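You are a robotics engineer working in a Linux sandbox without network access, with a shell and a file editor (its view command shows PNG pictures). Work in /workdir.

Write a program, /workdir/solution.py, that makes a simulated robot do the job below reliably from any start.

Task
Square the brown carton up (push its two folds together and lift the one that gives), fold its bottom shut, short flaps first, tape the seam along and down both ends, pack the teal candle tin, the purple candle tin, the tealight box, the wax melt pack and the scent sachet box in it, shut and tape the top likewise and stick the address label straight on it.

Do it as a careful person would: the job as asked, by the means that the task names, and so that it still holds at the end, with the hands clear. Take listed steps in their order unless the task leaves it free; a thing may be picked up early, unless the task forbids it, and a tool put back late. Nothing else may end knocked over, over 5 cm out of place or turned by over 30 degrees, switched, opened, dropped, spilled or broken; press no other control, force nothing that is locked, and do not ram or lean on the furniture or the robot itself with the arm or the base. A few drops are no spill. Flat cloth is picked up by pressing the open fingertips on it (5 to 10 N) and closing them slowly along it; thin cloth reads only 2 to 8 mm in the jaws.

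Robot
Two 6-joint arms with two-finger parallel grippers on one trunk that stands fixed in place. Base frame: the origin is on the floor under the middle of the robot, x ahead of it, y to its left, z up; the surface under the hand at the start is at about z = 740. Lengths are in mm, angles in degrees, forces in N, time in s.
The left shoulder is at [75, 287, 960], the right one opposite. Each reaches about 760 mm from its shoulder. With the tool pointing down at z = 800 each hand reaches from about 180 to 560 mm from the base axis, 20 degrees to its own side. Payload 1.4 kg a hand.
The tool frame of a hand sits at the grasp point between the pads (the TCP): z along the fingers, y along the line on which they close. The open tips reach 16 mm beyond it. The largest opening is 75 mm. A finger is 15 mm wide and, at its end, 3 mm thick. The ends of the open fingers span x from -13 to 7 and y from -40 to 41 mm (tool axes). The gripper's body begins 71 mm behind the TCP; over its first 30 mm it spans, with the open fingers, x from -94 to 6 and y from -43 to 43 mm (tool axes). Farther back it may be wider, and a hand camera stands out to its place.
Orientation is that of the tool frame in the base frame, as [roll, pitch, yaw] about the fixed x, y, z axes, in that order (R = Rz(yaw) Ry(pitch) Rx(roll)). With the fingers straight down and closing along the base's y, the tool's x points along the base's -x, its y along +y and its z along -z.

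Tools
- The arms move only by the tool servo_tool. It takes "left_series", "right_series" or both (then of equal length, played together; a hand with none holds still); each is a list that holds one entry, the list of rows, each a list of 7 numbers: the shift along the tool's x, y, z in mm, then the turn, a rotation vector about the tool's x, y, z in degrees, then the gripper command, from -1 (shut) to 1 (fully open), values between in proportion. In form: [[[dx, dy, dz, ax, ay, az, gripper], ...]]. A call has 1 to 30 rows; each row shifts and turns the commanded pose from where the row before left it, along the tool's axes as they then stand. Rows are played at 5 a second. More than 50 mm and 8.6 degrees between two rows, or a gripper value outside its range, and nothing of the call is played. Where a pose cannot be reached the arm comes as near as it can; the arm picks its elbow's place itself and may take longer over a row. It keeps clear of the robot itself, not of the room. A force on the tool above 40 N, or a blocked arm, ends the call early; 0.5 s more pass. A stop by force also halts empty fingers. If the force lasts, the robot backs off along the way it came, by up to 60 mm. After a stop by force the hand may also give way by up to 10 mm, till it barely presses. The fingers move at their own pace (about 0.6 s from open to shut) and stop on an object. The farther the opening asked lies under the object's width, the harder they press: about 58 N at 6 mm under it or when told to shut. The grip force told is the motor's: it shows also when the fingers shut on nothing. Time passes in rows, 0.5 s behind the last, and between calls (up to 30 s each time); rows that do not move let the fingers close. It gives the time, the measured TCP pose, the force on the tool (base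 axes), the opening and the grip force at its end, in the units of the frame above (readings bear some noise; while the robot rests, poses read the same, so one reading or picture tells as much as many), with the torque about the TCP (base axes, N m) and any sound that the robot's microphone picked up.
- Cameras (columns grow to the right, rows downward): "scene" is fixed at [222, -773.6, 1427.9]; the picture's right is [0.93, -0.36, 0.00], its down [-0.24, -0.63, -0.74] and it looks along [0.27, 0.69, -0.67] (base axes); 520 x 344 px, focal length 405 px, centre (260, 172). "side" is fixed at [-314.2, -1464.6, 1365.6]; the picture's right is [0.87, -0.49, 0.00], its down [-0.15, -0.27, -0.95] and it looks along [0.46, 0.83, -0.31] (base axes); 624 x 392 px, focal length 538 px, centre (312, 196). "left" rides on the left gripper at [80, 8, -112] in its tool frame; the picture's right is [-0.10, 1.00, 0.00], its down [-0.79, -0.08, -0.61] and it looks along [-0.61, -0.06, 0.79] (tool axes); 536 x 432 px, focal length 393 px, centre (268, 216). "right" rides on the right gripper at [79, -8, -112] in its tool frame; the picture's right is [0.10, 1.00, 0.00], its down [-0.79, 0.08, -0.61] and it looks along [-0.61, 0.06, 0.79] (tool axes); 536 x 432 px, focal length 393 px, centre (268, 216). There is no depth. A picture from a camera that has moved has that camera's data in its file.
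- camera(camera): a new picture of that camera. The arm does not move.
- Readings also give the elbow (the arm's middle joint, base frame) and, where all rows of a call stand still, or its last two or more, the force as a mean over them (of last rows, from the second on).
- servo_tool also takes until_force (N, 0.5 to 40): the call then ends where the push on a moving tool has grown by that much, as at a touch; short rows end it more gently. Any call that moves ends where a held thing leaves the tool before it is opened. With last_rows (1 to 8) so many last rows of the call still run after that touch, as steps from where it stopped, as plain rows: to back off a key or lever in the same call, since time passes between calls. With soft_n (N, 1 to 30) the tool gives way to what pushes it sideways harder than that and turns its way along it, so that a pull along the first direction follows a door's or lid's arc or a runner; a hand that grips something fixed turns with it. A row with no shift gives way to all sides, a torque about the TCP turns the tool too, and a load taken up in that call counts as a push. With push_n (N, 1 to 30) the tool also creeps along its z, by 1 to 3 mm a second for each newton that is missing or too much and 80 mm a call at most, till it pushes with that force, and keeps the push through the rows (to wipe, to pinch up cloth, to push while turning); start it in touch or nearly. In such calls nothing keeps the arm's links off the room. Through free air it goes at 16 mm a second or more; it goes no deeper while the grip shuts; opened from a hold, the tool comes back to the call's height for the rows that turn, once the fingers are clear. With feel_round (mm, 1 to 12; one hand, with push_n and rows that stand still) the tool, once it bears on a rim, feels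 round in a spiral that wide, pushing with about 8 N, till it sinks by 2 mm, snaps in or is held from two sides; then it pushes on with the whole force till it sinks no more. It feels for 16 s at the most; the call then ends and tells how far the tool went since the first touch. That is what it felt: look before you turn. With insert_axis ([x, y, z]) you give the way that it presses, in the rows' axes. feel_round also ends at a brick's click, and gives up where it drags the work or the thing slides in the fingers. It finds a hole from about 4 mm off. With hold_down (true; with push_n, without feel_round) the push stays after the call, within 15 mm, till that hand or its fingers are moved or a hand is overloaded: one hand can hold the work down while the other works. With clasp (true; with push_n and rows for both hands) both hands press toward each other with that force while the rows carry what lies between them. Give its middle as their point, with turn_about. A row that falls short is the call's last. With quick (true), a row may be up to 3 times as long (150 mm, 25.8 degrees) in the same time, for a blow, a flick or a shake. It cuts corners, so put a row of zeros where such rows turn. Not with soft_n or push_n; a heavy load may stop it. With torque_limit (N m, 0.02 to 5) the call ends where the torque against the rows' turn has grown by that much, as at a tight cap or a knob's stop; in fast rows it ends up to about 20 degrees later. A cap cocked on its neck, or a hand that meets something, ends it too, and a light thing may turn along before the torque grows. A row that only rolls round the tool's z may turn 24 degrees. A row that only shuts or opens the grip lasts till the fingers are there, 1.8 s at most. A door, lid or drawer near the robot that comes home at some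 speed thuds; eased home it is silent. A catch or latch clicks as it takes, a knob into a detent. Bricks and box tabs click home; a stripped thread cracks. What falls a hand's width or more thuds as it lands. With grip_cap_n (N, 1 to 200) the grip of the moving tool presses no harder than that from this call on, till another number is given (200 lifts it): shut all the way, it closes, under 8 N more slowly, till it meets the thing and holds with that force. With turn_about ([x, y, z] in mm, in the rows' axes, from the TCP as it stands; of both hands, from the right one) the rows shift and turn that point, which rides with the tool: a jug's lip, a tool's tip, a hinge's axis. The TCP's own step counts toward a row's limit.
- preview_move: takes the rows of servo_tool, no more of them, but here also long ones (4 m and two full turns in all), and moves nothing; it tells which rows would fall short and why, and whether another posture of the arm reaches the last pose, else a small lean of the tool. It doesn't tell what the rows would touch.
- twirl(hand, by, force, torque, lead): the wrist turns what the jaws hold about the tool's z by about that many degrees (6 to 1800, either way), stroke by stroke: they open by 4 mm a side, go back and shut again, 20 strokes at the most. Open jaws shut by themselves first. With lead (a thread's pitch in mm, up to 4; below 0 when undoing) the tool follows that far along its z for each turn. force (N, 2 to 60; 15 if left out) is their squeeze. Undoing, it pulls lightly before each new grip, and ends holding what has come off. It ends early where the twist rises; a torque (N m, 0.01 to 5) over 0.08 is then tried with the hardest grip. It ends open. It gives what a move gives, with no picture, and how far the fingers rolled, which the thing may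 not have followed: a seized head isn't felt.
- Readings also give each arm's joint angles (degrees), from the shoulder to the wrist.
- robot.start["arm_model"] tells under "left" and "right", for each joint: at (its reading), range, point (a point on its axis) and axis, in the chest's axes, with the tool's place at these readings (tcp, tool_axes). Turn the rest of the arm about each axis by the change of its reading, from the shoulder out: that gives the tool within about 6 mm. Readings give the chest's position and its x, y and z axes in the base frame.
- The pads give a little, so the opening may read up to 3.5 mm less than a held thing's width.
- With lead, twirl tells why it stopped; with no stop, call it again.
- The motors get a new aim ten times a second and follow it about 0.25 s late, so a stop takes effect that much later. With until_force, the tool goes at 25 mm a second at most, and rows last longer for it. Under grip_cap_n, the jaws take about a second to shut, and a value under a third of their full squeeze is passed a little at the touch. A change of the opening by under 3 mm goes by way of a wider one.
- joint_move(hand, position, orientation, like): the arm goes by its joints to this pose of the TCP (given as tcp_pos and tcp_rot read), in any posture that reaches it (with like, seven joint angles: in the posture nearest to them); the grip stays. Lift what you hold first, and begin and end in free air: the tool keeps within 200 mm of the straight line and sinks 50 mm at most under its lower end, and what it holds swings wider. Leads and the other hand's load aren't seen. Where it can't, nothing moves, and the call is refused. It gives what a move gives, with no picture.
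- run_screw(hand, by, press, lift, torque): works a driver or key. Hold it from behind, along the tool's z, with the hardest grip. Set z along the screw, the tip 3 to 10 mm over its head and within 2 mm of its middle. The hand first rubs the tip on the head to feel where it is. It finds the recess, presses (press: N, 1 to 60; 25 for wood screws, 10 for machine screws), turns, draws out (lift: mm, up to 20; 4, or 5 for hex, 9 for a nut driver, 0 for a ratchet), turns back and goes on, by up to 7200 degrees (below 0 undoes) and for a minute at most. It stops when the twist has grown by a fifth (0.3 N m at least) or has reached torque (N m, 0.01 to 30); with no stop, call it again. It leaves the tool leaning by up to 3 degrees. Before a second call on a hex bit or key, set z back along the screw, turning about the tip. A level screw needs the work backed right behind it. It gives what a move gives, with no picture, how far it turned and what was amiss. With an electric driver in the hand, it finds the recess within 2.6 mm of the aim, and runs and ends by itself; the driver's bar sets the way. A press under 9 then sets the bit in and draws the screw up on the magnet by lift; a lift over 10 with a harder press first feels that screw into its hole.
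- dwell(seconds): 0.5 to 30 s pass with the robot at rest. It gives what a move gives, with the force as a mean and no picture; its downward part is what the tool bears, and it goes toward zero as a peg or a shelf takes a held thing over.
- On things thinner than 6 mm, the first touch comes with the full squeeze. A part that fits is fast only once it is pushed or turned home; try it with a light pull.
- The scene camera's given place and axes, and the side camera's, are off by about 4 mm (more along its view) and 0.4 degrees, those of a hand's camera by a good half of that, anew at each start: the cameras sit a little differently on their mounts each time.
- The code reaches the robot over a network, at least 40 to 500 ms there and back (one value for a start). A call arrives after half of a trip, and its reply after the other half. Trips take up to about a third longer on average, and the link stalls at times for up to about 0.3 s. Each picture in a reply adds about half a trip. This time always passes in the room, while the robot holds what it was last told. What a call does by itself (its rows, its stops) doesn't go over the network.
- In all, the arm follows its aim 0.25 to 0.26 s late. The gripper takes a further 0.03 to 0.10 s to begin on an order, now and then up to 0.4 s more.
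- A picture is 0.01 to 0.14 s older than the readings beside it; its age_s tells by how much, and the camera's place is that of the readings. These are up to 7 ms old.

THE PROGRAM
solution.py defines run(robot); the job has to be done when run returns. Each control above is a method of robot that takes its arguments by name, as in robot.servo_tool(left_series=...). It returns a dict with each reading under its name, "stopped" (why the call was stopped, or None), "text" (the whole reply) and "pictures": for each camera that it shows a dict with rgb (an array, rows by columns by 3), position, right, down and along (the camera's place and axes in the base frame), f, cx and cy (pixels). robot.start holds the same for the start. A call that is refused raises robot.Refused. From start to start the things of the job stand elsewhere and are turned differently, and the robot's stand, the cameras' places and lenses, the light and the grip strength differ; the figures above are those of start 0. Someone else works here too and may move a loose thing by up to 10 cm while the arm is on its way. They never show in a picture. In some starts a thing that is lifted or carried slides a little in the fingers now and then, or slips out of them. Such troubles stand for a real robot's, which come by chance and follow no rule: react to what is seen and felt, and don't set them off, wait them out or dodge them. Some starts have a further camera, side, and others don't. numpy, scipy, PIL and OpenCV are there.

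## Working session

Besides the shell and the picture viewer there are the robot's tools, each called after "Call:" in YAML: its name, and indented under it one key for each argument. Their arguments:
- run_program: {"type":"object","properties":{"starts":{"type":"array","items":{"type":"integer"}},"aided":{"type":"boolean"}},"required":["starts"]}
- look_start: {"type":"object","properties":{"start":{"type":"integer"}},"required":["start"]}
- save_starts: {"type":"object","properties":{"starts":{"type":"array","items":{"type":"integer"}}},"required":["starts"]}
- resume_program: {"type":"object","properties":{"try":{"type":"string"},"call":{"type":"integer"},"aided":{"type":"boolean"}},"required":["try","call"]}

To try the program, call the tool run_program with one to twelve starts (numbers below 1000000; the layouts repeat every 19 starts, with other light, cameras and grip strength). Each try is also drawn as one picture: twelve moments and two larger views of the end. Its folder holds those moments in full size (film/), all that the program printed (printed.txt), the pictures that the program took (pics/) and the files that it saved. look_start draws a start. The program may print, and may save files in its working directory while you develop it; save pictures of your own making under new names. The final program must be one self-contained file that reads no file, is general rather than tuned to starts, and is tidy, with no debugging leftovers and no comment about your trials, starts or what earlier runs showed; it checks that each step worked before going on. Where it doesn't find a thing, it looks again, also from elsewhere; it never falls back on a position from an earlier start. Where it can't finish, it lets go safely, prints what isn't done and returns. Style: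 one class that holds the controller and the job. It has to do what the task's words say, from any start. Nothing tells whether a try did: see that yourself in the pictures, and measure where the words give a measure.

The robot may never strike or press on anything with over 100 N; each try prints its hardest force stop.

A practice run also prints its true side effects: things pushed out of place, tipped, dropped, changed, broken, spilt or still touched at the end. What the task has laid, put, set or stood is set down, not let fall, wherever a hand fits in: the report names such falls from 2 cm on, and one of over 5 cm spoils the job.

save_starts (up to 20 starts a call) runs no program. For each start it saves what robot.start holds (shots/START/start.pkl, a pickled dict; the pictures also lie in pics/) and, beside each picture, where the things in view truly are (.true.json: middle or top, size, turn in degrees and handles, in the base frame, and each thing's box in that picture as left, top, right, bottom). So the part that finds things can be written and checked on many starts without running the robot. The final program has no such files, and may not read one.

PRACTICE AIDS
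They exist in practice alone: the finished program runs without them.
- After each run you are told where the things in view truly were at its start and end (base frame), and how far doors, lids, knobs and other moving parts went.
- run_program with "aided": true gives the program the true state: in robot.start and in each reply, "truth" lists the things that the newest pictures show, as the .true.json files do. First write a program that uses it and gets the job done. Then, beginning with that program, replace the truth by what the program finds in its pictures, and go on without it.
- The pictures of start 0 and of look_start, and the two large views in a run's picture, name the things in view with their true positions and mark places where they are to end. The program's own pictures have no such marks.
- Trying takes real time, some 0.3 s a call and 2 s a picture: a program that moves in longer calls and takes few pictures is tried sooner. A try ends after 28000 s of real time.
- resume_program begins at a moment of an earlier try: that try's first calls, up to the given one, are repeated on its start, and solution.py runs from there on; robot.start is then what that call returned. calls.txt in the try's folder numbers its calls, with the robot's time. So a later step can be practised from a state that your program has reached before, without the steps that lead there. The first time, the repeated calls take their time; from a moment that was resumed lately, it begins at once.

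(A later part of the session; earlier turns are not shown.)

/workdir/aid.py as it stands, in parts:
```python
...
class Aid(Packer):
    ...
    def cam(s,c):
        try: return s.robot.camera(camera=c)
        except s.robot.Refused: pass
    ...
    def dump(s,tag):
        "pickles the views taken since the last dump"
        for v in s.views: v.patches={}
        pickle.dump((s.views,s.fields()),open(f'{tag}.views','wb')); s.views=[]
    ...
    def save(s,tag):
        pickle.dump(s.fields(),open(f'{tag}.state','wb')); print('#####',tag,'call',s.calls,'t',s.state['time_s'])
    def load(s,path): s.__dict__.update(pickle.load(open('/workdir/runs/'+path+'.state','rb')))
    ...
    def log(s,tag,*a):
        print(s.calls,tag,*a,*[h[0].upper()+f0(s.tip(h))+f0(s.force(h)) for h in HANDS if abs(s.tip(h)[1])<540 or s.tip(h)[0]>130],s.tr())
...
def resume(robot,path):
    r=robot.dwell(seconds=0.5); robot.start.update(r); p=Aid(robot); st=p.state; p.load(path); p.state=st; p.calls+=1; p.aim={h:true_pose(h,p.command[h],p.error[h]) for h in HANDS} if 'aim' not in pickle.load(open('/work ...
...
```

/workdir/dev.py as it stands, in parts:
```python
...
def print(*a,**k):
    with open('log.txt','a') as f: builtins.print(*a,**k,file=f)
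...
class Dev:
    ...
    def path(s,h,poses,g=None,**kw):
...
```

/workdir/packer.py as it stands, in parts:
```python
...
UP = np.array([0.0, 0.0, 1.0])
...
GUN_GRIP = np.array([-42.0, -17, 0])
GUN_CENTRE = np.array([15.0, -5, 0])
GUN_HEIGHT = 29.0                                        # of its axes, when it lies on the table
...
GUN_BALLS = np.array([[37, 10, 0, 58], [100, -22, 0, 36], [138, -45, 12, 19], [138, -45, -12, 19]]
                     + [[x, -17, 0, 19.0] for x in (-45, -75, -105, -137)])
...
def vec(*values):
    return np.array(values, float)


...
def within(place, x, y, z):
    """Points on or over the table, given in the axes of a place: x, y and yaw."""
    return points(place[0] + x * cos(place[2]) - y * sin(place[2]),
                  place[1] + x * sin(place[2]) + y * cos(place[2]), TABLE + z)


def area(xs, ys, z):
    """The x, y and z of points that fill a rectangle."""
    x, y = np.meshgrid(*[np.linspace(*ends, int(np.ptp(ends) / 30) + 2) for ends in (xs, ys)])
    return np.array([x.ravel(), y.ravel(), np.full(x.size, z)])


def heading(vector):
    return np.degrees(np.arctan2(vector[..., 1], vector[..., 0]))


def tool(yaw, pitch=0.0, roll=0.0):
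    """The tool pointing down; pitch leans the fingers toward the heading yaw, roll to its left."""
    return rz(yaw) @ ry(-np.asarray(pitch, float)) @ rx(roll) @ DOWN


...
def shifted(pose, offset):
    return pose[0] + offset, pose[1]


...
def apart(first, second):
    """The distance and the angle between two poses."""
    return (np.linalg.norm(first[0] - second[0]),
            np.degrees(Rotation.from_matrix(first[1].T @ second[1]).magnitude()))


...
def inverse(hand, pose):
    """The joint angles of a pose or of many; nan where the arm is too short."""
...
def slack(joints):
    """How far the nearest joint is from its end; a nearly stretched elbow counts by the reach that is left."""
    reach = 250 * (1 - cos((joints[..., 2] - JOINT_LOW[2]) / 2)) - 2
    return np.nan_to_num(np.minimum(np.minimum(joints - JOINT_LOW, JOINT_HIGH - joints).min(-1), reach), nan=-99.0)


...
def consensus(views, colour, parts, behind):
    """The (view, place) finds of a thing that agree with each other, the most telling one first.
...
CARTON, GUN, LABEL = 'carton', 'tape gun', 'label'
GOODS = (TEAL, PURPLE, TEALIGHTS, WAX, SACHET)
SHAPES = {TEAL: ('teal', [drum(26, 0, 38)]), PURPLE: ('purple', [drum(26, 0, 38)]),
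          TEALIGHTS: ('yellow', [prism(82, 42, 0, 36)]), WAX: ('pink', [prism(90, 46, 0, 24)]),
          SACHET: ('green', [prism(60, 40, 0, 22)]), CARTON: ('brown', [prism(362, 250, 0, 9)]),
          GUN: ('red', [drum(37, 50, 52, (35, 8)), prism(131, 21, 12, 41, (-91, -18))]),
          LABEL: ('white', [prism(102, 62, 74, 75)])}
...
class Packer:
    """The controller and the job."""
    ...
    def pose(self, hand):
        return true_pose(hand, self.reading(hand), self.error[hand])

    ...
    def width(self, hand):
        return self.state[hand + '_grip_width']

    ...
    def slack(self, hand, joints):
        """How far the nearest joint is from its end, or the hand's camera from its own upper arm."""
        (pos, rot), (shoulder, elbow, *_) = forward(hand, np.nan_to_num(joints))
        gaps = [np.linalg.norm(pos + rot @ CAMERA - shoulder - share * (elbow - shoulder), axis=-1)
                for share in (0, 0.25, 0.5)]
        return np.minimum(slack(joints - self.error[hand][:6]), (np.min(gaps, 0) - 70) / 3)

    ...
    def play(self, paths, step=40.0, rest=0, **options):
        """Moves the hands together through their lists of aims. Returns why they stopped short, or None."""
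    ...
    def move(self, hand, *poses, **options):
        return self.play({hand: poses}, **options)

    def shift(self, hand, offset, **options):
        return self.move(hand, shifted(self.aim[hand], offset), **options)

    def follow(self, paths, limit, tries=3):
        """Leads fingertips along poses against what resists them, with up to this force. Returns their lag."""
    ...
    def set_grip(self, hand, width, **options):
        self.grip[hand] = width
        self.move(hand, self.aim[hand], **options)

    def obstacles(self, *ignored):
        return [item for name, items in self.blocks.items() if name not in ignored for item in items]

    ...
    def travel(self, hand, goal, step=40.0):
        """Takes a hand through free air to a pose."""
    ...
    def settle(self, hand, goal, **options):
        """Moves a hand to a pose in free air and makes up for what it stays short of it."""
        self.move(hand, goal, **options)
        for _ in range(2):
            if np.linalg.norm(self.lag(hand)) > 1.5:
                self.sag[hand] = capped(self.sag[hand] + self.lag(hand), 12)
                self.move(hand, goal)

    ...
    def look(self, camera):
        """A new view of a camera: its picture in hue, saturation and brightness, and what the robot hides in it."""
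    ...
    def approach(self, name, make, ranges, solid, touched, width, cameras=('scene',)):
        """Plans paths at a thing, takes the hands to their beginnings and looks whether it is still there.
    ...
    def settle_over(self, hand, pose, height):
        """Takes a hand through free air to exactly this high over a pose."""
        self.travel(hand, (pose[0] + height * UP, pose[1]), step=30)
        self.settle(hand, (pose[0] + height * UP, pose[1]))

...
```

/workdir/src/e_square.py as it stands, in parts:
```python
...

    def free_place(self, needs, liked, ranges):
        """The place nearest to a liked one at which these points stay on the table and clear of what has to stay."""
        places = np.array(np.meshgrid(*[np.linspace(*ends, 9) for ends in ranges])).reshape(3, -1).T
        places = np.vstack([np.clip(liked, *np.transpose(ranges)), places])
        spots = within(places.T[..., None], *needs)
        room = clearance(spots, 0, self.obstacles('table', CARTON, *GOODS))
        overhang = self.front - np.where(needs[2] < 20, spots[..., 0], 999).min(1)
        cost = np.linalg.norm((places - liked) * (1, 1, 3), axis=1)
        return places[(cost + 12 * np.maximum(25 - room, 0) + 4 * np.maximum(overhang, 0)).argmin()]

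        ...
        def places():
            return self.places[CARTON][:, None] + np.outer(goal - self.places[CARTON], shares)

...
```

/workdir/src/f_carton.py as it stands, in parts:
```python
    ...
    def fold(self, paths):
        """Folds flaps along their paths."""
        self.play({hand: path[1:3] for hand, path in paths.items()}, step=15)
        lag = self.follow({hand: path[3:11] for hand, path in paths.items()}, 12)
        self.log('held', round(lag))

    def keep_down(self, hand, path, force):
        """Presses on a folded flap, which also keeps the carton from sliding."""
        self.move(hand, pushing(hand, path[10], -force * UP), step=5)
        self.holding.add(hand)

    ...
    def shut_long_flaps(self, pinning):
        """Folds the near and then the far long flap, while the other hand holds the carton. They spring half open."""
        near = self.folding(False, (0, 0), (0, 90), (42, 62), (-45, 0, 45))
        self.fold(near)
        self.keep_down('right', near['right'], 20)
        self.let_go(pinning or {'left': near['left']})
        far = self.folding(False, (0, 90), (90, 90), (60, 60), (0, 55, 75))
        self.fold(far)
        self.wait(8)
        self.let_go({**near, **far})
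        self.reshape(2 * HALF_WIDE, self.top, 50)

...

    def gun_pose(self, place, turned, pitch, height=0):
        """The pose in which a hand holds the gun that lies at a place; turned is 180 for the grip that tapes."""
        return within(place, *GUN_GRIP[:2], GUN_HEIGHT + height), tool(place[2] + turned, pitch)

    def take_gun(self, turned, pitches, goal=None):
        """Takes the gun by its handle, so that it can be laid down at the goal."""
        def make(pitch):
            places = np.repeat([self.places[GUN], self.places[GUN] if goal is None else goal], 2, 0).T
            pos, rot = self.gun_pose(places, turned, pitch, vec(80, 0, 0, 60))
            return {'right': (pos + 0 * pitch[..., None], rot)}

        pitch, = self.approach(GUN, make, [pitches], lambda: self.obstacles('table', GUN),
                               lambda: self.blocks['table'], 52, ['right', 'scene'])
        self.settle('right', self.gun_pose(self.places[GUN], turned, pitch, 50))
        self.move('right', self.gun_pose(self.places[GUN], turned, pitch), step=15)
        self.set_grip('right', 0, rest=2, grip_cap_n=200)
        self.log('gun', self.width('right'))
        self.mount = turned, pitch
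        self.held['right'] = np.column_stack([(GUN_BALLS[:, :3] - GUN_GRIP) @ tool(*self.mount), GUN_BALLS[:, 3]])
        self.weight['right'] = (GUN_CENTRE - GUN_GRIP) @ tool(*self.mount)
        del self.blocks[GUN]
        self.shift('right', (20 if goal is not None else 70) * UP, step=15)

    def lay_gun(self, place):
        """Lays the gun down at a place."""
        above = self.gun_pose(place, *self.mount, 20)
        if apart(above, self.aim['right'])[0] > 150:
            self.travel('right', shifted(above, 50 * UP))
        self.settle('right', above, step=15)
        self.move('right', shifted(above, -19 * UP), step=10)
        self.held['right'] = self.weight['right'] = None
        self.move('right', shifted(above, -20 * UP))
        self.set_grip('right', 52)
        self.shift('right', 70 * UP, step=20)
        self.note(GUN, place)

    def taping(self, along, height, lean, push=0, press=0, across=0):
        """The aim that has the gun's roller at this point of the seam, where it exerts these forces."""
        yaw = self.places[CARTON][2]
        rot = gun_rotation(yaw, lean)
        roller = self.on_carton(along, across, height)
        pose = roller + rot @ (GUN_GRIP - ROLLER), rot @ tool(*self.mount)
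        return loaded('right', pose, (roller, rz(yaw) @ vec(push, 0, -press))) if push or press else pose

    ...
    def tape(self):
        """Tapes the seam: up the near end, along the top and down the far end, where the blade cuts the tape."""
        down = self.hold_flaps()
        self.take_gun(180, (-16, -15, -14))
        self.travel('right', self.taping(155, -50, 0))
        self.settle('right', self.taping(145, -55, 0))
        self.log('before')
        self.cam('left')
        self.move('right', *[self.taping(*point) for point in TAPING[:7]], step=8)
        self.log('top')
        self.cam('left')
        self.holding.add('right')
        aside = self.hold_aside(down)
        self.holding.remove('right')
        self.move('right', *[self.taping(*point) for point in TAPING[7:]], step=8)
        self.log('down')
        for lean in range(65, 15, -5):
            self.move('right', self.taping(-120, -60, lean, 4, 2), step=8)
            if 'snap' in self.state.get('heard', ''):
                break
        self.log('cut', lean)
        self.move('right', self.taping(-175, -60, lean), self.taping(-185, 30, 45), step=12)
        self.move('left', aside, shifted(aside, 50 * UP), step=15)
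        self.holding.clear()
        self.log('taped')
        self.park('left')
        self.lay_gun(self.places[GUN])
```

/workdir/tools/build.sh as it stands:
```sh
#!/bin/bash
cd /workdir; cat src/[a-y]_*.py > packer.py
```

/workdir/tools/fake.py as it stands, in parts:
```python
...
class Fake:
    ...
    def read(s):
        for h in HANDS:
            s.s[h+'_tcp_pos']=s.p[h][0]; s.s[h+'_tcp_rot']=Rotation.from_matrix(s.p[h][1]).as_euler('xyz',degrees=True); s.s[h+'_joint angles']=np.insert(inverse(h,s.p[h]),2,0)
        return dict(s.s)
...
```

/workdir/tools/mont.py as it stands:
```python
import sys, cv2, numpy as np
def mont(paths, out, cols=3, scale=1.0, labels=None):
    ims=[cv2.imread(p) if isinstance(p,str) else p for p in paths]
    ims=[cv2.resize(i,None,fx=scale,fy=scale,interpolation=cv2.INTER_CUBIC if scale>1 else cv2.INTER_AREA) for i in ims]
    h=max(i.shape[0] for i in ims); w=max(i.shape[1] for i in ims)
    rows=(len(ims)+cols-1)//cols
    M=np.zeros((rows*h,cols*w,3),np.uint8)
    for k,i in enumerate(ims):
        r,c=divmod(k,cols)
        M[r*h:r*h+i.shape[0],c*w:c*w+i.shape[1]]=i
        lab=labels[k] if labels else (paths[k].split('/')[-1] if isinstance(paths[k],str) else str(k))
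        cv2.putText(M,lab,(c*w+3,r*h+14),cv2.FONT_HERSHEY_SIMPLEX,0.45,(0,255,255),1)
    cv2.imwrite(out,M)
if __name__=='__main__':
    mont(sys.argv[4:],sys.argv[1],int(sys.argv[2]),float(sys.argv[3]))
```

```bash
cd /workdir; cut -c1-200 runs/047_start17/log.txt
```

```text
190 plan folding 0.52 [ 41.  19.  -6. -60.  23.  33. -10.  24.  -2.] 0.9s
    191 L(551 -67 1016)lag(-1.0 -3.3 0.7)(-5 3 -0) C(407 -189 866)y-68t90 kw=88 lbf=96 lw=92 rbf=87 rw=92
    192 R(350 -164 1020)lag(-3.0 -0.2 -2.5)(0 -2 -2) C(407 -189 866)y-68t90 kw=88 lbf=96 lw=92 rbf=87 rw=92
193 spot carton (470 -152 -68) moved (4 3 -3) 0.84 0.97 err (-8 5 -1)
    194 L(530 -85 957)lag(-0.4 1.6 2.3)(5 -2 -0) R(376 -145 977)lag(3.3 1.4 2.3)(-3 -2 -2) C(402 -191 867)y-65t90 kw=90 lbf=96 lw=90 rbf=87 rw=90
    195 L(533 -83 958)lag(-3.4 0.3 3.6)(-2 1 -1) R(386 -141 976)lag(8.3 3.9 4.6)(0 0 1) C(404 -189 870)y-66t91 fbf=5 kw=91 lbf=96 lw=89 rbf=87 rw=89
    196 L(534 -84 961)lag(-7.4 0.1 1.4)(7 -1 -0) R(388 -141 978)lag(10.9 5.7 5.8)(-4 -2 0) C(405 -187 870)y-66t91 fbf=6 kw=91 lbf=96 lw=89 rbf=87 rw=89
    197 L(533 -84 961)lag(-10.2 0.0 -0.1)(5 0 1) R(396 -139 974)lag(16.6 9.8 8.2)(-6 -3 1) C(406 -186 871)y-66t92 fbf=12 kbf=6 kw=91 lbf=96 lw=89 rbf=87 rw=89
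    198 L(533 -83 958)lag(-13.6 -0.7 1.7)(3 2 -0) R(400 -136 975)lag(18.5 11.6 10.0)(-6 -2 2) C(406 -185 873)y-66t92 fbf=13 kbf=7 kw=91 lbf=96 lw=89 rbf=87 rw=89
    199 L(533 -83 961)lag(-17.0 -1.5 0.2)(1 4 -0) R(410 -131 971)lag(21.0 12.4 10.6)(-8 -2 1) C(408 -184 872)y-66t92 fbf=22 kbf=8 kw=91 lbf=96 lw=89 rbf=87 rw=89
    200 L(531 -83 960)lag(-18.5 -2.0 -0.2)(5 2 1) R(421 -127 965)lag(21.3 12.0 11.1)(-8 -3 -1) C(408 -184 872)y-66t92 fbf=36 kbf=10 kw=91 lbf=96 lw=89 rbf=87 rw=89
    201 L(529 -83 957)lag(-18.1 -2.1 2.2)(7 -0 0) R(429 -124 957)lag(21.3 11.6 10.6)(-7 -3 1) C(406 -185 870)y-66t91 fbf=48 kbf=9 kw=91 lbf=96 lw=89 rbf=87 rw=89
    202 L(527 -84 959)lag(-14.8 -1.4 2.7)(9 -1 1) R(440 -119 949)lag(16.6 9.1 7.1)(-6 -1 4) C(404 -185 866)y-66t90 fbf=60 kbf=8 kw=91 lbf=96 lw=89 rbf=87 rw=89
    203 L(528 -84 960)lag(-12.5 -0.6 1.8)(6 -1 0) R(440 -118 948)lag(11.9 6.2 4.4)(-2 -0 4) C(404 -185 866)y-66t90 fbf=62 kbf=7 kw=91 lbf=96 lw=89 rbf=87 rw=89
    204 L(528 -85 961)lag(-10.3 0.5 -0.1)(4 0 0) R(441 -118 947)lag(7.2 3.5 2.5)(-1 2 5) C(404 -185 866)y-66t90 fbf=63 kbf=7 kw=91 lbf=96 lw=89 rbf=87 rw=89
    205 L(528 -84 960)lag(-8.5 1.0 -1.3)(3 1 0) R(444 -117 936)lag(3.0 1.2 -0.6)(-5 -2 3) C(403 -186 866)y-66t90 fbf=73 kbf=6 kw=91 lbf=96 lw=89 rbf=88 rw=89
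    206 L(528 -83 957)lag(-6.3 0.3 0.7)(4 -0 1) R(443 -117 935)lag(-0.6 -0.9 -2.8)(-2 1 4) C(402 -186 866)y-66t90 fbf=74 kbf=6 kw=91 lbf=96 lw=89 rbf=88 rw=89
    207 L(529 -84 959)lag(-5.1 0.5 0.4)(-1 2 -1) R(443 -117 934)lag(-3.9 -2.9 -3.9)(-0 1 5) C(402 -186 866)y-66t90 fbf=75 kbf=4 kw=91 lbf=96 lw=89 rbf=88 rw=89
    208 L(529 -84 959)lag(-3.8 0.8 0.2)(-0 1 0) R(444 -117 923)lag(-6.4 -5.0 -5.9)(-3 -2 4) C(401 -187 866)y-66t90 fbf=85 kbf=3 kw=91 lbf=96 lw=89 rbf=89 rw=89
208 held 4 L(529 -84 959)(-0 1 0) R(444 -117 923)(-3 -2 4) C(401 -187 866)y-66t90 fbf=85 kbf=3 kw=91 lbf=96 lw=89 rbf=89 rw=89
    209 R(437 -118 915)lag(-29.8 -9.4 -18.9)(-1 -0 15) C(397 -188 866)y-66t90 fbf=91 kw=91 lbf=96 lw=89 rbf=93 rw=89
    210 L(554 -76 960)lag(0.1 1.6 -1.5)(-6 2 0) C(397 -188 866)y-66t90 fbf=91 kw=91 lbf=96 lw=89 rbf=93 rw=89
210 let go L(554 -76 960)(-6 2 0) R(437 -118 915)(-0 -0 15) C(397 -188 866)y-66t90 fbf=91 kw=91 lbf=96 lw=89 rbf=93 rw=89
210 plan folding 0.80 [ 75.  10.  15. -60.  -7.   3.  17.  13.  10.] 0.6s
    211 L(544 -43 1018)lag(2.6 1.5 -0.7)(-7 1 -2) C(397 -188 866)y-66t90 fbf=91 kw=91 lbf=96 lw=89 rbf=93 rw=89
    212 L(518 -52 975)lag(-0.5 -0.1 2.4)(4 -1 -0) C(397 -188 866)y-66t90 fbf=91 kw=91 lbf=96 lw=89 rbf=93 rw=89
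    213 L(512 -56 976)lag(-5.7 -1.0 3.2)(6 0 1) C(397 -188 866)y-66t90 fbf=91 kw=91 lbf=96 lw=89 rbf=93 rw=89
    214 L(510 -57 977)lag(-9.4 -1.0 2.9)(4 -1 -1) C(397 -188 866)y-66t90 fbf=91 kbf=4 kw=91 lbf=96 lw=89 rbf=93 rw=89
    215 L(500 -60 976)lag(-13.6 -2.3 0.5)(8 -0 0) C(394 -190 866)y-66t90 fbf=91 kbf=9 kw=91 lbf=96 lw=89 rbf=93 rw=89
    216 L(492 -64 970)lag(-20.3 -2.7 -0.9)(4 3 0) C(390 -192 865)y-66t90 fbf=91 kbf=13 kw=91 lbf=96 lw=89 rbf=93 rw=89
    217 L(490 -64 970)lag(-24.1 -2.8 -1.3)(8 1 2) C(388 -192 865)y-66t89 fbf=91 kbf=13 kw=91 lbf=96 lw=89 rbf=94 rw=89
    218 L(479 -69 965)lag(-26.2 -1.4 -3.9)(8 2 2) C(381 -196 863)y-66t89 fbf=91 ftf=17 kbf=17 kw=91 lbf=98 lw=89 rbf=95 rw=89
    219 L(473 -71 958)lag(-30.4 -1.1 -8.3)(10 2 3) C(379 -196 862)y-66t89 fbf=91 ftf=19 kbf=24 kw=91 lbf=98 lw=89 rbf=95 rw=89
    220 L(470 -71 956)lag(-32.0 -0.5 -9.3)(7 3 2) C(379 -196 862)y-66t89 fbf=91 ftf=19 kbf=27 kw=91 lbf=98 lw=89 rbf=95 rw=89
    221 L(460 -75 948)lag(-29.5 2.5 -12.9)(7 1 5) C(379 -196 862)y-66t89 fbf=91 ftf=19 kbf=48 kw=91 lbf=99 lw=89 rbf=95 rw=89
    222 L(459 -75 947)lag(-24.8 4.8 -15.1)(5 2 5) C(379 -196 862)y-66t89 fbf=91 ftf=19 kbf=49 kw=91 lbf=99 lw=89 rbf=95 rw=89
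    223 L(459 -74 946)lag(-21.0 6.2 -17.1)(5 1 6) C(379 -196 862)y-66t89 fbf=91 ftf=19 kbf=50 kw=91 lbf=99 lw=89 rbf=95 rw=89
    224 L(454 -76 935)lag(-16.6 8.2 -20.1)(5 -2 6) C(379 -196 862)y-66t89 fbf=91 ftf=19 kbf=68 kw=91 lbf=99 lw=89 rbf=95 rw=89
    225 L(456 -75 933)lag(-13.6 9.2 -20.5)(3 -0 7) C(381 -195 863)y-66t89 fbf=91 ftf=17 kbf=70 kw=91 lbf=99 lw=89 rbf=95 rw=89
    226 L(456 -75 921)lag(-13.1 9.2 -21.5)(2 0 7) C(384 -194 864)y-66t89 fbf=91 ftf=15 kbf=88 kw=91 lbf=99 lw=89 rbf=95 rw=89
226 held 2 L(456 -75 921)(2 0 7) R(425 -124 912)(-4 -1 21) C(384 -194 864)y-66t89 fbf=91 ftf=15 kbf=88 kw=91 lbf=99 lw=89 rbf=95 rw=89
    228 L(501 -61 982)lag(-2.1 1.5 -0.4)(-4 1 -1) R(400 -135 982)lag(-0.3 -0.8 1.4)(2 1 1) C(393 -190 866)y-66t90 fbf=54 kbf=53 kw=91 lbf=96 lw=89 rbf=88 rw=89
228 let go L(501 -61 982)(-4 1 -1) R(400 -135 982)(2 1 1) C(393 -190 866)y-66t90 fbf=54 kbf=53 kw=91 lbf=96 lw=89 rbf=88 rw=89
##### shut call 229 t 419.5
```

```bash
cd /workdir; python3 - <<'E'
s=open('src/f_carton.py').read()
s=s.replace('''        """Folds flaps along their paths."""
        self.play({hand: path[1:3] for hand, path in paths.items()}, step=15)
        lag = self.follow({hand: path[3:11] for hand, path in paths.items()}, 12)
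''','''        """Folds flaps along their paths; a hand that holds the carton keeps it in its place."""
        still = {hand: [self.pose(hand)] * 8 for hand in self.holding}
        self.play({hand: path[1:3] for hand, path in paths.items()}, step=15)
        lag = self.follow({**still, **{hand: path[3:11] for hand, path in paths.items()}}, 14)
''').replace("self.keep_down('right', near['right'], 20)","self.keep_down('right', near['right'], 13)")
open('src/f_carton.py','w').write(s)
E
cat tools/lay.py; python3 tools/lay.py; ls shots | tr '\n' ' '
```

```text
import json,glob,pickle,sys,numpy as np
sys.path.insert(0,'/workdir')
from packer import *
def layout(i):
    o={'tins':[]}
    for c in ['scene','right','left','side']:
        try: d=json.load(open(f'/workdir/shots/{i%19}/pics/000_{c}.true.json'))
        except: continue
        for t in d['things']:
            n=t['name']; c=t.get('centre')
            if n=='brown carton': o[CARTON]=vec(*(vec(*c)+rz(t["yaw"])@vec(78.5,-2,0))[:2],t["yaw"])
            elif n=='red tape gun': o[GUN]=vec(*c[:2],t['yaw'])
            elif n=='address label': o[LABEL]=vec(*c[:2],t['yaw']+90)
            elif n in GOODS: o[n]=vec(*c[:2],t['yaw'])
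            elif n=='candle tin' and not any(abs(x[0]-c[0])+abs(x[1]-c[1])<3 for x in o['tins']): o['tins'].append(vec(*c[:2],0))
    G={3:(378,-592,14),7:(555,-617,26),8:(476,-504,24),14:(495,-622,11),5:(619,-646,2),12:(565,-497,0),0:(501,-584,24),9:(484,-563,27)}
    if GUN not in o and i%19 in G: o[GUN]=vec(*G[i%19])
    return o
if __name__=='__main__':
  f=lambda v:'(%d %d %d)'%tuple(v)
  for i in range(19):
    o=layout(i); s=pickle.load(open(f'/workdir/shots/{i}/start.pkl','rb'))
    print(i,'cam',f(s['pictures']['scene']['position']),' '.join(n[:4]+f(o[n]) for n in (CARTON,GUN,LABEL,TEALIGHTS,WAX,SACHET) if n in o),' '.join('(%d %d)'%tuple(t[:2]) for t in o['tins']))
0 cam (222 -773 1427) cart(469 -276 -90) tape(501 -584 24) labe(563 68 -2) teal(451 22 11) wax (431 267 -58) scen(311 -8 -95) (322 179) (620 -54)
1 cam (4 -747 1588) cart(403 -242 -69) labe(553 -14 -30) teal(344 69 -67) wax (256 222 -105) scen(466 188 -145) (433 64) (584 137)
2 cam (83 -830 1491) labe(466 10 0) teal(497 -110 -101) wax (379 208 -154) scen(230 93 160) (361 0) (392 83)
3 cam (212 -1146 1671) cart(315 -273 -103) tape(378 -592 14) labe(408 43 2) teal(321 30 119) wax (260 268 -99) scen(470 159 -96) (203 81) (323 153)
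4 cam (133 -751 1443) cart(409 -213 -83) labe(616 110 0) teal(471 39 -153) wax (498 151 86) scen(598 215 3) (600 313) (682 -23)
5 cam (79 447 1656) cart(488 -352 -65) tape(619 -646 2) labe(603 8 -3) teal(380 -17 123) wax (415 96 -93) scen(516 105 50) (479 -50) (374 222)
6 cam (127 -751 1466) cart(368 -189 -81) labe(575 28 18) teal(418 120 -86) wax (321 178 166) scen(493 245 130) (275 85) (393 316)
7 cam (50 341 1715) cart(526 -332 -72) tape(555 -617 26) labe(691 -37 24) teal(492 -45 -58) wax (751 139 -56) scen(617 195 -44) (579 43) (469 71)
8 cam (281 -817 1462) cart(463 -236 -96) tape(476 -504 24) labe(600 90 -26) teal(452 130 -43) wax (630 242 -130) scen(510 219 -8) (335 19) (444 324)
9 cam (32 -676 1960) cart(334 -226 -85) tape(484 -563 27) labe(586 162 -8) teal(387 107 85) wax (412 224 83) scen(397 337 -169) (482 55) (619 -39)
10 cam (-47 -1194 1926) cart(478 -173 -92) labe(655 173 -31) teal(473 101 103) wax (558 201 87) scen(385 169 -153) (380 279) (554 394)
11 cam (-229 -644 1928) cart(424 -220 -123) labe(516 110 0) teal(432 309 -101) wax (538 231 -24) scen(255 154 80) (301 254) (277 49)
12 cam (155 617 1673) cart(414 -149 -102) tape(565 -497 0) labe(592 104 0) teal(436 209 96) wax (335 241 2) scen(550 281 -16) (444 102) (323 333)
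13 cam (63 -820 1442) labe(611 42 -8) teal(327 -3 46) wax (429 202 -166) scen(589 201 57) (467 68) (310 189)
14 cam (-10 355 1767) cart(443 -388 -59) tape(495 -622 11) labe(566 -66 10) teal(369 125 148) wax (336 30 4) scen(562 -214 -70) (467 -19) (298 -95)
15 cam (-268 688 2264) cart(386 -244 -61) labe(548 -41 2) teal(304 9 46) wax (543 140 146) scen(240 149 168) (445 243) (330 120)
16 cam (339 537 1726) cart(476 -312 -99) labe(705 -1 -23) teal(465 17 -87) wax (639 165 175) scen(605 58 131) (580 -56) (412 159)
17 cam (243 -1111 1777) cart(521 -353 -90) labe(666 -40 0) teal(378 59 87) wax (459 -36 -107) scen(629 112 145) (574 -93) (519 170)
18 cam (216 -728 1515) cart(406 -263 -78) labe(475 99 -18) teal(266 140 94) wax (308 250 126) scen(411 284 141) (363 43) (592 -39)
0 1 10 11 12 13 14 15 16 17 18 2 3 4 5 6 7 8 9 
```

```bash
cd /workdir; ls shots/*/pics/000_side.png | tr '\n' ' '; python3 tools/mont.py view/a.png 4 0.62 $(ls shots/{0,1,2,3,4,5,6,7,8,9,10,11,12,13,14,15,16,17,18}/pics/000_side.png 2>/dev/null | head -12)
```

```text
shots/0/pics/000_side.png shots/1/pics/000_side.png shots/10/pics/000_side.png shots/11/pics/000_side.png shots/12/pics/000_side.png shots/13/pics/000_side.png shots/14/pics/000_side.png shots/15/pics/000_side.png shots/16/pics/000_side.png shots/17/pics/000_side.png shots/18/pics/000_side.png shots/2/pics/000_side.png shots/3/pics/000_side.png shots/4/pics/000_side.png shots/5/pics/000_side.png shots/6/pics/000_side.png shots/7/pics/000_side.png shots/8/pics/000_side.png shots/9/pics/000_side.png 
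```

View /workdir/view/a.png

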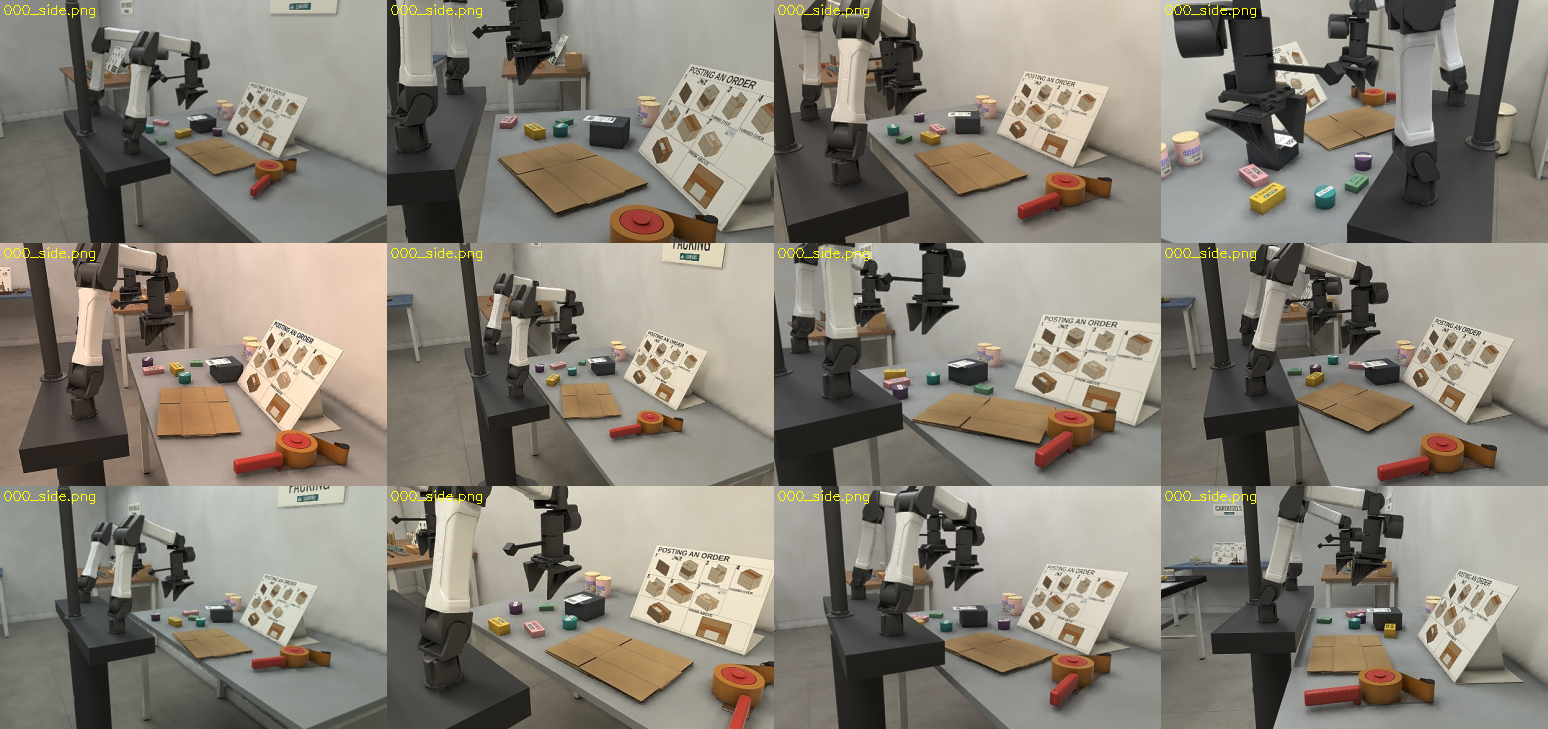

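```bash
cd /workdir; python3 tools/mont.py view/a.png 2 1.4 runs/045_start17/v213_right.jpg runs/045_start17/v217_scene.jpg; grep -h "gun" runs/03[3-9]_*/log.txt | cut -c1-220 | head -20
```

```text
    why right slack 19@7 q[ -4.  37.  75.  69.  90. -25.]; solid 70 tape gun ball -19 moment 1; touched 39 table ball -42 moment 2; gap 41@16
    why right slack 14@16 q[ 40.  60.  55.  74. 128.  38.]; solid 54 tape gun ball -31 moment 1; touched 38 table ball -42 moment 2; gap 27@16
```

View /workdir/view/a.png

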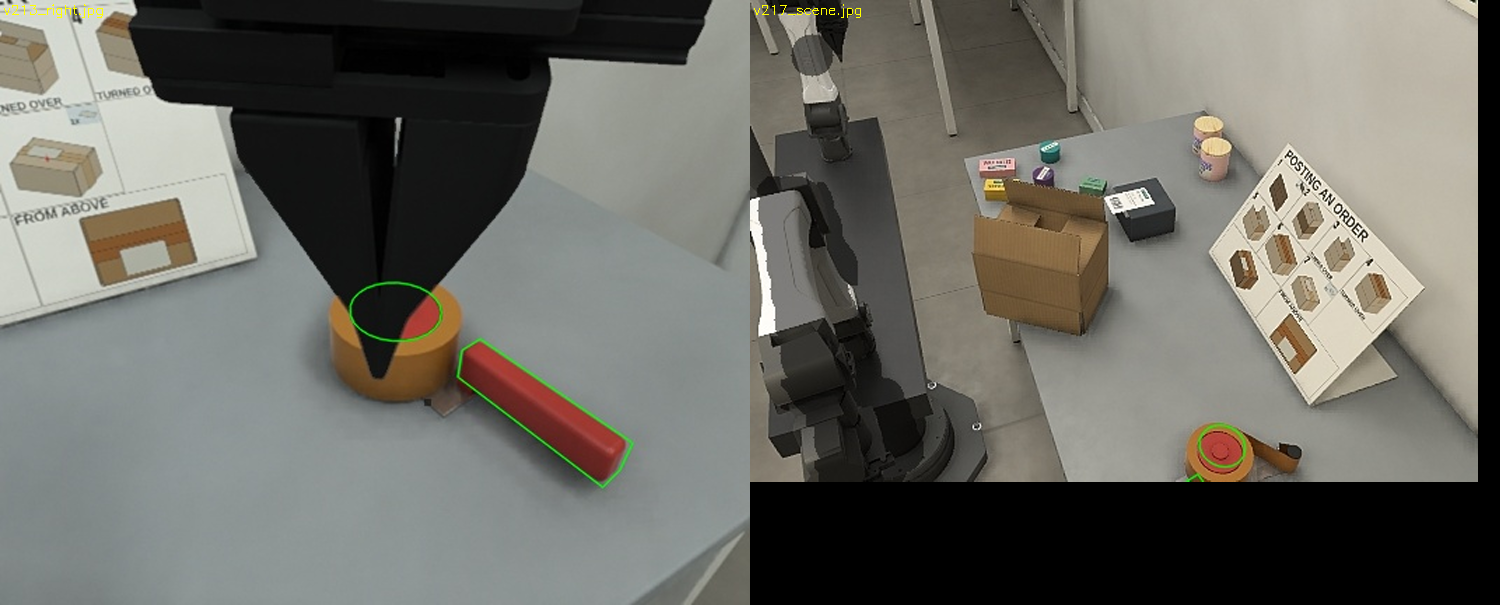

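```bash
cd /workdir; python3 - <<'E'
s=open('src/f_carton.py').read()
s=s.replace("lambda: self.blocks['table'], 52, ['right', 'scene'])","lambda: self.blocks['table'], 52, ['right'])")
s=s.replace("self.shift('right', (20 if goal is not None else 70) * UP, step=15)","self.shift('right', 30 * UP, step=15)")
s=s.replace('''        above = self.gun_pose(place, *self.mount, 20)
        if apart(above, self.aim['right'])[0] > 150:
            self.travel('right', shifted(above, 50 * UP))
        self.settle('right', above, step=15)
        self.move('right', shifted(above, -19 * UP), step=10)
        self.held['right'] = self.weight['right'] = None
        self.move('right', shifted(above, -20 * UP))
''','''        down = self.gun_pose(place, *self.mount)
        self.settle_over('right', down, 30)
        self.move('right', down, step=10)
        self.held['right'] = self.weight['right'] = None
        self.move('right', down)
''')
s=s.replace('''    def taping(self''','''    def move_gun(self, goal):
        self.take_gun(0, (-10, 5, 50), goal)
        self.lay_gun(goal)

    def ready_gun(self):
        """Lays the gun so that the hand can take it in the grip that tapes."""
        self.move_gun(self.free_place(area((-160, 165), (-70, 65), 25), vec(max(430, self.front + 110), -620, 48),
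                                      [(400, 500), (-690, -590), (40, 55)], GUN))

    def taping(self''')
open('src/f_carton.py','w').write(s)
s=open('src/e_square.py').read()
s=s.replace("def free_place(self, needs, liked, ranges):","def free_place(self, needs, liked, ranges, name=CARTON):").replace("self.obstacles('table', CARTON, *GOODS))","self.obstacles('table', name, *GOODS))")
open('src/e_square.py','w').write(s)
E
cat > solution.py <<'E'
import sys; sys.path.insert(0,'/workdir')
from aid import *
@main
def run(robot):
    p=resume(robot,'047_start17/shut')
    p.ready_gun(); p.cam('scene'); p.log('ready',p.places[GUN],p.err(GUN)); p.save('ready')
    p.tape(); p.cam('scene'); p.cam('side'); p.save('taped')
E
tools/build.sh
```

```text
(no output)
```

Call:
resume_program:
  try: "047_start17"
  call: 229
  aided: true

```text
start 17: the program ran to its end; ended at 421 s after 1 calls; force stops 0; side effects: none; picture: runs/048_start17/film.png
truly, at the start (base frame, mm): brown carton middle [523.0, -275.0, 742.0], turned -90.0 degrees; candle tin middle [574.0, -93.0, 759.0], turned 18.0 degrees; brown carton inside top [478.0, -275.0, 818.0], turned -90.0 degrees; candle tin middle [519.0, 170.0, 759.0], turned 50.0 degrees; tealight box middle [378.0, 59.0, 758.0], turned 87.0 degrees; wax melt pack middle [459.0, -36.0, 752.0], turned -107.0 degrees; scent sachet box middle [629.0, 112.0, 751.0], turned 145.0 degrees; address label middle [666.0, -40.0, 815.0], turned -90.0 degrees; brown carton left bottom flap middle [438.0, -245.0, 748.0], turned to 0.0 degrees (shut 90.0, open 0.0); brown carton front bottom flap middle [434.0, -275.0, 742.0], turned to 0.0 degrees (shut 90.0, open 0.0); brown carton left wall middle [523.0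, -245.0, 748.0], turned to 2.0 degrees (shut 90.0, open 0.0); brown carton back bottom flap middle [434.0, -425.0, 751.0], turned to 0.0 degrees (shut 90.0, open 0.0); brown carton left top flap middle [608.0, -245.0, 748.0], turned to 0.0 degrees (shut 90.0, open 0.0); brown carton right bottom flap middle [438.0, -455.0, 744.0], turned to -0.0 degrees (shut 90.0, open 0.0); brown carton back wall middle [523.0, -425.0, 751.0], turned to 178.0 degrees (shut 90.0, open 0.0); brown carton front top flap middle [612.0, -275.0, 742.0], turned to 0.0 degrees (shut 90.0, open 0.0)
truly, at the end (base frame, mm): brown carton middle [394.0, -190.0, 866.0], turned -66.0 degrees; candle tin middle [564.0, 274.0, 759.0], turned 19.0 degrees; candle tin middle [519.0, 170.0, 759.0], turned 50.0 degrees; tealight box middle [413.0, 164.0, 758.0], turned 160.0 degrees; wax melt pack middle [422.0, 262.0, 752.0], turned -14.0 degrees; scent sachet box middle [629.0, 112.0, 751.0], turned 145.0 degrees; address label middle [666.0, -40.0, 815.0], turned -90.0 degrees; brown carton front bottom flap middle [422.0, -178.0, 939.0], turned to 53.6 degrees (shut 90.0, open 0.0); brown carton back bottom flap middle [508.0, -143.0, 940.0], turned to 53.0 degrees (shut 90.0, open 0.0); brown carton left bottom flap middle [437.0, -98.0, 909.0], turned to 95.7 degrees (shut 90.0, open 0.0); brown carton left wall middle [422.0, -62.0, 866.0], turned to 88.9 degrees (shut 90.0, open 0.0); brown carton back wall middle [536.0, -131.0, 866.0], turned to 91.1 degrees (shut 90.0, open 0.0); brown carton right bottom flap middle [493.0, -223.0, 914.0], turned to 87.9 degrees (shut 90.0, open 0.0); brown carton right wall middle [508.0, -258.0, 866.0], turned to 88.9 degrees (shut 90.0, open 0.0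); brown carton left top flap middle [422.0, -62.0, 781.0], turned to -0.0 degrees (shut 90.0, open 0.0); brown carton front top flap middle [399.0, -188.0, 777.0], turned to 7.9 degrees (shut 90.0, open 0.0)
truly, parts that move: brown carton left bottom flap turns from 90 (shut) to 0 (open) degrees: 0 at the start, 0 to 98.5 on the way, 95.7 at the end; brown carton front bottom flap turns from 90 (shut) to 0 (open) degrees: 0 at the start, 0 to 90.8 on the way, 53.6 at the end; brown carton left wall turns from 90 (shut) to 0 (open) degrees: 2 at the start, 2 to 92.4 on the way, 88.9 at the end; brown carton back bottom flap turns from 90 (shut) to 0 (open) degrees: 0 at the start, -1.4 to 90.6 on the way, 53 at the end; brown carton left top flap turns from 90 (shut) to 0 (open) degrees: 0 at the start, 0 to 0 on the way, -0 at the end; brown carton right bottom flap turns from 90 (shut) to 0 (open) degrees: -0 at the start, -0 to 95.1 on the way, 87.9 at the end; brown carton back wall turns from 90 (shut) to 0 (open) degrees: 178 at the start, 87.6 to 178 on the way, 91.1 at the end; brown carton front top flap turns from 90 (shut) to 0 (open) degrees: 0 at the start, -1 to 18.7 on the way, 7.9 at the end
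EXC
```

```bash
cd /workdir; cut -c1-200 runs/048_start17/log.txt
```

```text
230 plan take_gun -8.25 [5.] 0.0s
    why right slack -99@0 q[-37.  nan  nan  nan  86. -50.]; gap nan@0
Traceback (most recent call last):
  File "/workdir/packer.py", line 1430, in take_gun
    pitch, = self.approach(GUN, make, [pitches], lambda: self.obstacles('table', GUN),
             ~~~~~~~~~~~~~^^^^^^^^^^^^^^^^^^^^^^^^^^^^^^^^^^^^^^^^^^^^^^^^^^^^^^^^^^^^
  File "/workdir/packer.py", line 1007, in approach
    raise Failed(f'there is no room for the hands at the {name}')
packer.Failed: there is no room for the hands at the tape gun
```

```bash
cd /workdir; cat tools/fake.py; cat tools/plans.py | head -50
```

```text
"a kinematic stand-in for the robot, to check plans without the simulator"
import sys,pickle; sys.path.insert(0,'/workdir')
from packer import *
class Fake:
    class Refused(Exception): pass
    def __init__(s,start=9,poses=None):
        s.start=pickle.load(open(f'/workdir/shots/{start}/start.pkl','rb')); s.s=dict(s.start); s.rows=0
        s.p={h:(vec(*s.s[h+'_tcp_pos']),Rotation.from_euler('xyz',s.s[h+'_tcp_rot'],degrees=True).as_matrix()) for h in HANDS}
        if poses: s.p=poses; s.start=s.read()
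    def read(s):
        for h in HANDS:
            s.s[h+'_tcp_pos']=s.p[h][0]; s.s[h+'_tcp_rot']=Rotation.from_matrix(s.p[h][1]).as_euler('xyz',degrees=True); s.s[h+'_joint angles']=np.insert(inverse(h,s.p[h]),2,0)
        return dict(s.s)
    def servo_tool(s,**kw):
        for h in HANDS:
            for r in kw.get(h+'_series',[[]])[0]:
                assert np.linalg.norm(r[:3])<=50 and np.linalg.norm(r[3:6])<=8.6
                p,R=s.p[h]; s.p[h]=(p+R@r[:3],R@Rotation.from_rotvec(r[3:6],degrees=True).as_matrix()); s.s[h+'_grip_width']=(r[6]+1)*37.5; s.rows+=1
                if slack(inverse(h,s.p[h]))<0: print('fake: out of range',h,inverse(h,s.p[h]).round())
        return s.read()
    def camera(s,camera): return {}
    def dwell(s,**k): return s.read()
import sys; sys.path.insert(0,'tools')
from rect import *; from mont import mont
L=[]
for i in range(19):
    c=load(f'shots/{i}/pics/000_scene.png')
    s=0.33
    im=rect(c,[0,0],-90,742,(-600,950),(0,1000),s,0)
    c2=load(f'shots/{i}/pics/000_side.png'); im2=rect(c2,[0,0],-90,742,(-600,950),(0,1000),s,0)
    m=im.sum(2)==0; im[m]=im2[m]
    px=lambda x,y:(int((-y+600)*s),int((1000-x)*s))
    for y in (300,-300):
        for r in (490,640): cv2.circle(im,px(60,y),int(r*s),(0,255,0) if y>0 else (0,0,255),1)
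    for x in range(100,1000,100):
        for y in range(-900,600,100): cv2.circle(im,px(x,y),1 if y and x!=400 else 2,(255,255,0),-1)
    for cam in ['scene','side','left','right']:
        for t in json.load(open(f'shots/{i}/pics/000_{cam}.true.json'))['things']:
            if t['name'] in('red tape gun','leaflet','label feeder') : print(i,t['name'],t['centre'],t['size'],t['yaw'],t.get('handles')) if cam=='side' else None
            if 'size' in t and 'centre' in t and t['name']!='brown carton':
                b=cv2.boxPoints(((t['centre'][0],t['centre'][1]),t['size'][:2],t['yaw']))
                cv2.polylines(im,[np.array([px(*p) for p in b])],True,(255,0,255),1)
    L.append(im)
mont(L[:9],'view/a.png',3,1.0,[str(i) for i in range(9)]); mont(L[9:],'view/b.png',3,1.0,[str(i) for i in range(9,19)])
```

```bash
cd /workdir; cat > tools/guns.py <<'E'
import sys; sys.path.insert(0,'/workdir/tools')
from fake import *
G={}
for i in range(19):
    f=Fake(i); f.camera=lambda camera:{'pictures':f.start['pictures']}
    p=Packer(f); views=[p.look(c) for c in ('scene','side')]
    r=consensus(views,*SHAPES[GUN],900)
    if r: G[i]=r[0][1]; g=within(G[i],-42,-17,0); d=g[:2]-(60,-300); print(i,G[i].round(),len(r),'dist %.0f az %.0f'%(np.linalg.norm(d),heading(d)))
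    else: print(i,None)
pickle.dump(G,open('/workdir/view/guns.pkl','wb'))
E
python3 tools/guns.py
```

```text
Traceback (most recent call last):
  File "/workdir/tools/guns.py", line 6, in <module>
    p=Packer(f); views=[p.look(c) for c in ('scene','side')]
                        ~~~~~~^^^
  File "/workdir/packer.py", line 832, in look
    view.camera = true_camera(view, self.error[camera])
                                    ~~~~~~~~~~^^^^^^^^
KeyError: 'side'
```

```bash
cd /workdir; sed -i "s/p=Packer(f); views/p=Packer(f); p.error['side']=np.zeros(6); views/" tools/guns.py; python3 tools/guns.py
```

```text
0 [ 511. -577.   24.] 1 dist 522 az -36
1 [ 444. -572.  -10.] 1 dist 442 az -40
2 [ 362. -625.   11.] 1 dist 438 az -53
3 [ 385. -577.   16.] 2 dist 420 az -46
4 [ 563. -526.   15.] 2 dist 531 az -29
5 None
6 [ 477. -506.   -6.] 2 dist 433 az -30
7 [ 554. -609.   27.] 1 dist 577 az -36
8 [ 484. -495.   24.] 1 dist 454 az -30
9 [ 484. -552.   28.] 2 dist 488 az -36
10 [ 577. -509.    1.] 2 dist 527 az -25
11 [ 410. -520.   11.] 2 dist 397 az -38
12 [ 573. -489.    1.] 1 dist 515 az -24
13 [ 517. -593.   -4.] 2 dist 515 az -37
14 [ 490. -625.   12.] 1 dist 526 az -42
15 [ 457. -657.    2.] 1 dist 517 az -47
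16 [ 615. -663.  -11.] 2 dist 631 az -36
17 [ 562. -678.   10.] 1 dist 614 az -41
18 [ 463. -573.   28.] 1 dist 484 az -40
```

```bash
cd /workdir; cat > /tmp/g.py <<'E'
import sys,pickle; sys.path.insert(0,'/workdir')
from packer import *
G=pickle.load(open('/workdir/view/guns.pkl','rb')); G[5]=vec(619,-646,2)
for i in (0,4,7,5,16,17):
    print(i,G[i].round())
    for gx in (-42,-70,-100,-125):
        o=[]
        for pitch in (20,30,40,50,60):
          r=[]
          for h in (0,60):
            pose=within(G[i],gx,-17,29+h),tool(G[i][2],pitch)
            r.append(slack(inverse('right',pose)))
          o.append('%d:%3.0f/%3.0f'%(pitch,*r))
        print('  ',gx,'  '.join(o))
E
python3 /tmp/g.py
```

```text
0 [ 511. -577.   24.]
   -42 20: 13/  8  30: 22/ 17  40: 30/ 26  50: 37/ 34  60: 32/ 32
   -70 20: 18/ 13  30: 26/ 22  40: 33/ 29  50: 39/ 36  60: 30/ 30
   -100 20: 23/ 18  30: 30/ 25  40: 36/ 31  50: 39/ 37  60: 29/ 29
   -125 20: 27/ 22  30: 33/ 28  40: 37/ 33  50: 39/ 37  60: 29/ 29
4 [ 563. -526.   15.]
   -42 20: 13/  8  30: 27/ 23  40: 41/ 37  50: 51/ 51  60: 43/ 43
   -70 20: 22/ 17  30: 36/ 31  40: 49/ 45  50: 49/ 49  60: 41/ 41
   -100 20: 31/ 26  30: 44/ 39  40: 56/ 52  50: 47/ 47  60: 39/ 39
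   -125 20: 38/ 33  30: 51/ 45  40: 55/ 55  50: 46/ 46  60: 37/ 37
7 [ 554. -609.   27.]
   -42 20:-99/-99  30:-99/-99  40:  1/-99  50:  8/  5  60: 13/ 12
   -70 20:-99/-99  30:-99/-99  40:  4/  0  50:  9/  7  60: 14/ 12
   -100 20:-99/-99  30:  1/-99  40:  6/  3  50: 11/  8  60: 14/ 12
   -125 20: -2/-99  30:  4/ -1  40:  8/  4  50: 11/  8  60: 12/ 10
5 [ 619. -646.    2.]
   -42 20:-99/-99  30:-99/-99  40:-99/-99  50: 11/  9  60: 23/ 23
   -70 20:-99/-99  30:-99/-99  40:  7/  3  50: 20/ 18  60: 32/ 31
   -100 20:-99/-99  30:  2/-99  40: 16/ 13  50: 30/ 27  60: 41/ 40
   -125 20:-99/-99  30: 10/  6  40: 24/ 20  50: 37/ 34  60: 45/ 45
16 [ 615. -663.  -11.]
   -42 20:-99/-99  30:-99/-99  40:  5/  2  50: 21/ 19  60: 34/ 34
   -70 20:-99/-99  30: -1/-99  40: 16/ 13  50: 32/ 30  60: 45/ 45
   -100 20:-99/-99  30: 12/  7  40: 29/ 25  50: 44/ 42  60: 57/ 57
   -125 20:  4/ -0  30: 22/ 18  40: 39/ 35  50: 54/ 52  60: 58/ 58
17 [ 562. -678.   10.]
   -42 20:-99/-99  30:-99/-99  40:-99/-99  50:  6/  4  60: 16/ 15
   -70 20:-99/-99  30:-99/-99  40:  2/ -2  50: 12/  9  60: 21/ 20
   -100 20:-99/-99  30:-99/-99  40:  8/  4  50: 17/ 14  60: 26/ 24
   -125 20:-99/-99  30:  3/ -1  40: 12/  9  50: 21/ 18  60: 29/ 27
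```

```bash
cd /workdir; python3 - <<'E'
s=open('src/f_carton.py').read()
a=s.index('    def gun_pose(self'); b=s.index('    def lay_gun')
s=s[:a]+'''    def gun_pose(self, place, mount, height=0):
        """The pose in which a hand holds the gun that lies at a place.

        The mount tells where on the handle the hand grips, and its yaw and pitch against the gun.
        """
        along, yaw, pitch = mount
        return within(place, along, GUN_GRIP[1], GUN_HEIGHT + height), tool(place[2] + yaw, pitch)

    def take_gun(self, mounts, goal=None):
        """Takes the gun with a mount from these ranges, so that it can be laid down at the goal."""
        def make(*mount):
            places = np.repeat([self.places[GUN], self.places[GUN] if goal is None else goal], 2, 0).T
            return {'right': self.gun_pose(places, mount, vec(70, 0, 0, 60))}

        self.mount = self.approach(GUN, make, mounts, lambda: self.obstacles('table', GUN),
                                   lambda: self.blocks['table'], 52, ['right'])
        self.settle('right', self.gun_pose(self.places[GUN], self.mount, 50))
        self.move('right', self.gun_pose(self.places[GUN], self.mount), step=15)
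        self.set_grip('right', 0, rest=2, grip_cap_n=200)
        self.log('gun', self.width('right'))
        grip, rot = vec(self.mount[0], *GUN_GRIP[1:]), tool(*self.mount[1:])
        self.held['right'] = np.column_stack([(GUN_BALLS[:, :3] - grip) @ rot, GUN_BALLS[:, 3]])
        self.weight['right'] = (GUN_CENTRE - grip) @ rot
        del self.blocks[GUN]
        self.shift('right', 30 * UP, step=15)

'''+s[b:]
s=s.replace("self.gun_pose(place, *self.mount)","self.gun_pose(place, self.mount)")
s=s.replace("self.take_gun(0, (-10, 5, 50), goal)","self.take_gun([(-125, -42, -41), (-1, 0, 1), (-10, 5, 52)], goal)")
s=s.replace("self.take_gun(180, (-16, -15, -14))","self.take_gun([(-43, -42, -41), (179, 180, 181), (-16, -15, -14)])")
s=s.replace("rot @ tool(*self.mount)","rot @ tool(*self.mount[1:])")
open('src/f_carton.py','w').write(s)
E
tools/build.sh
```

```text
(no output)
```

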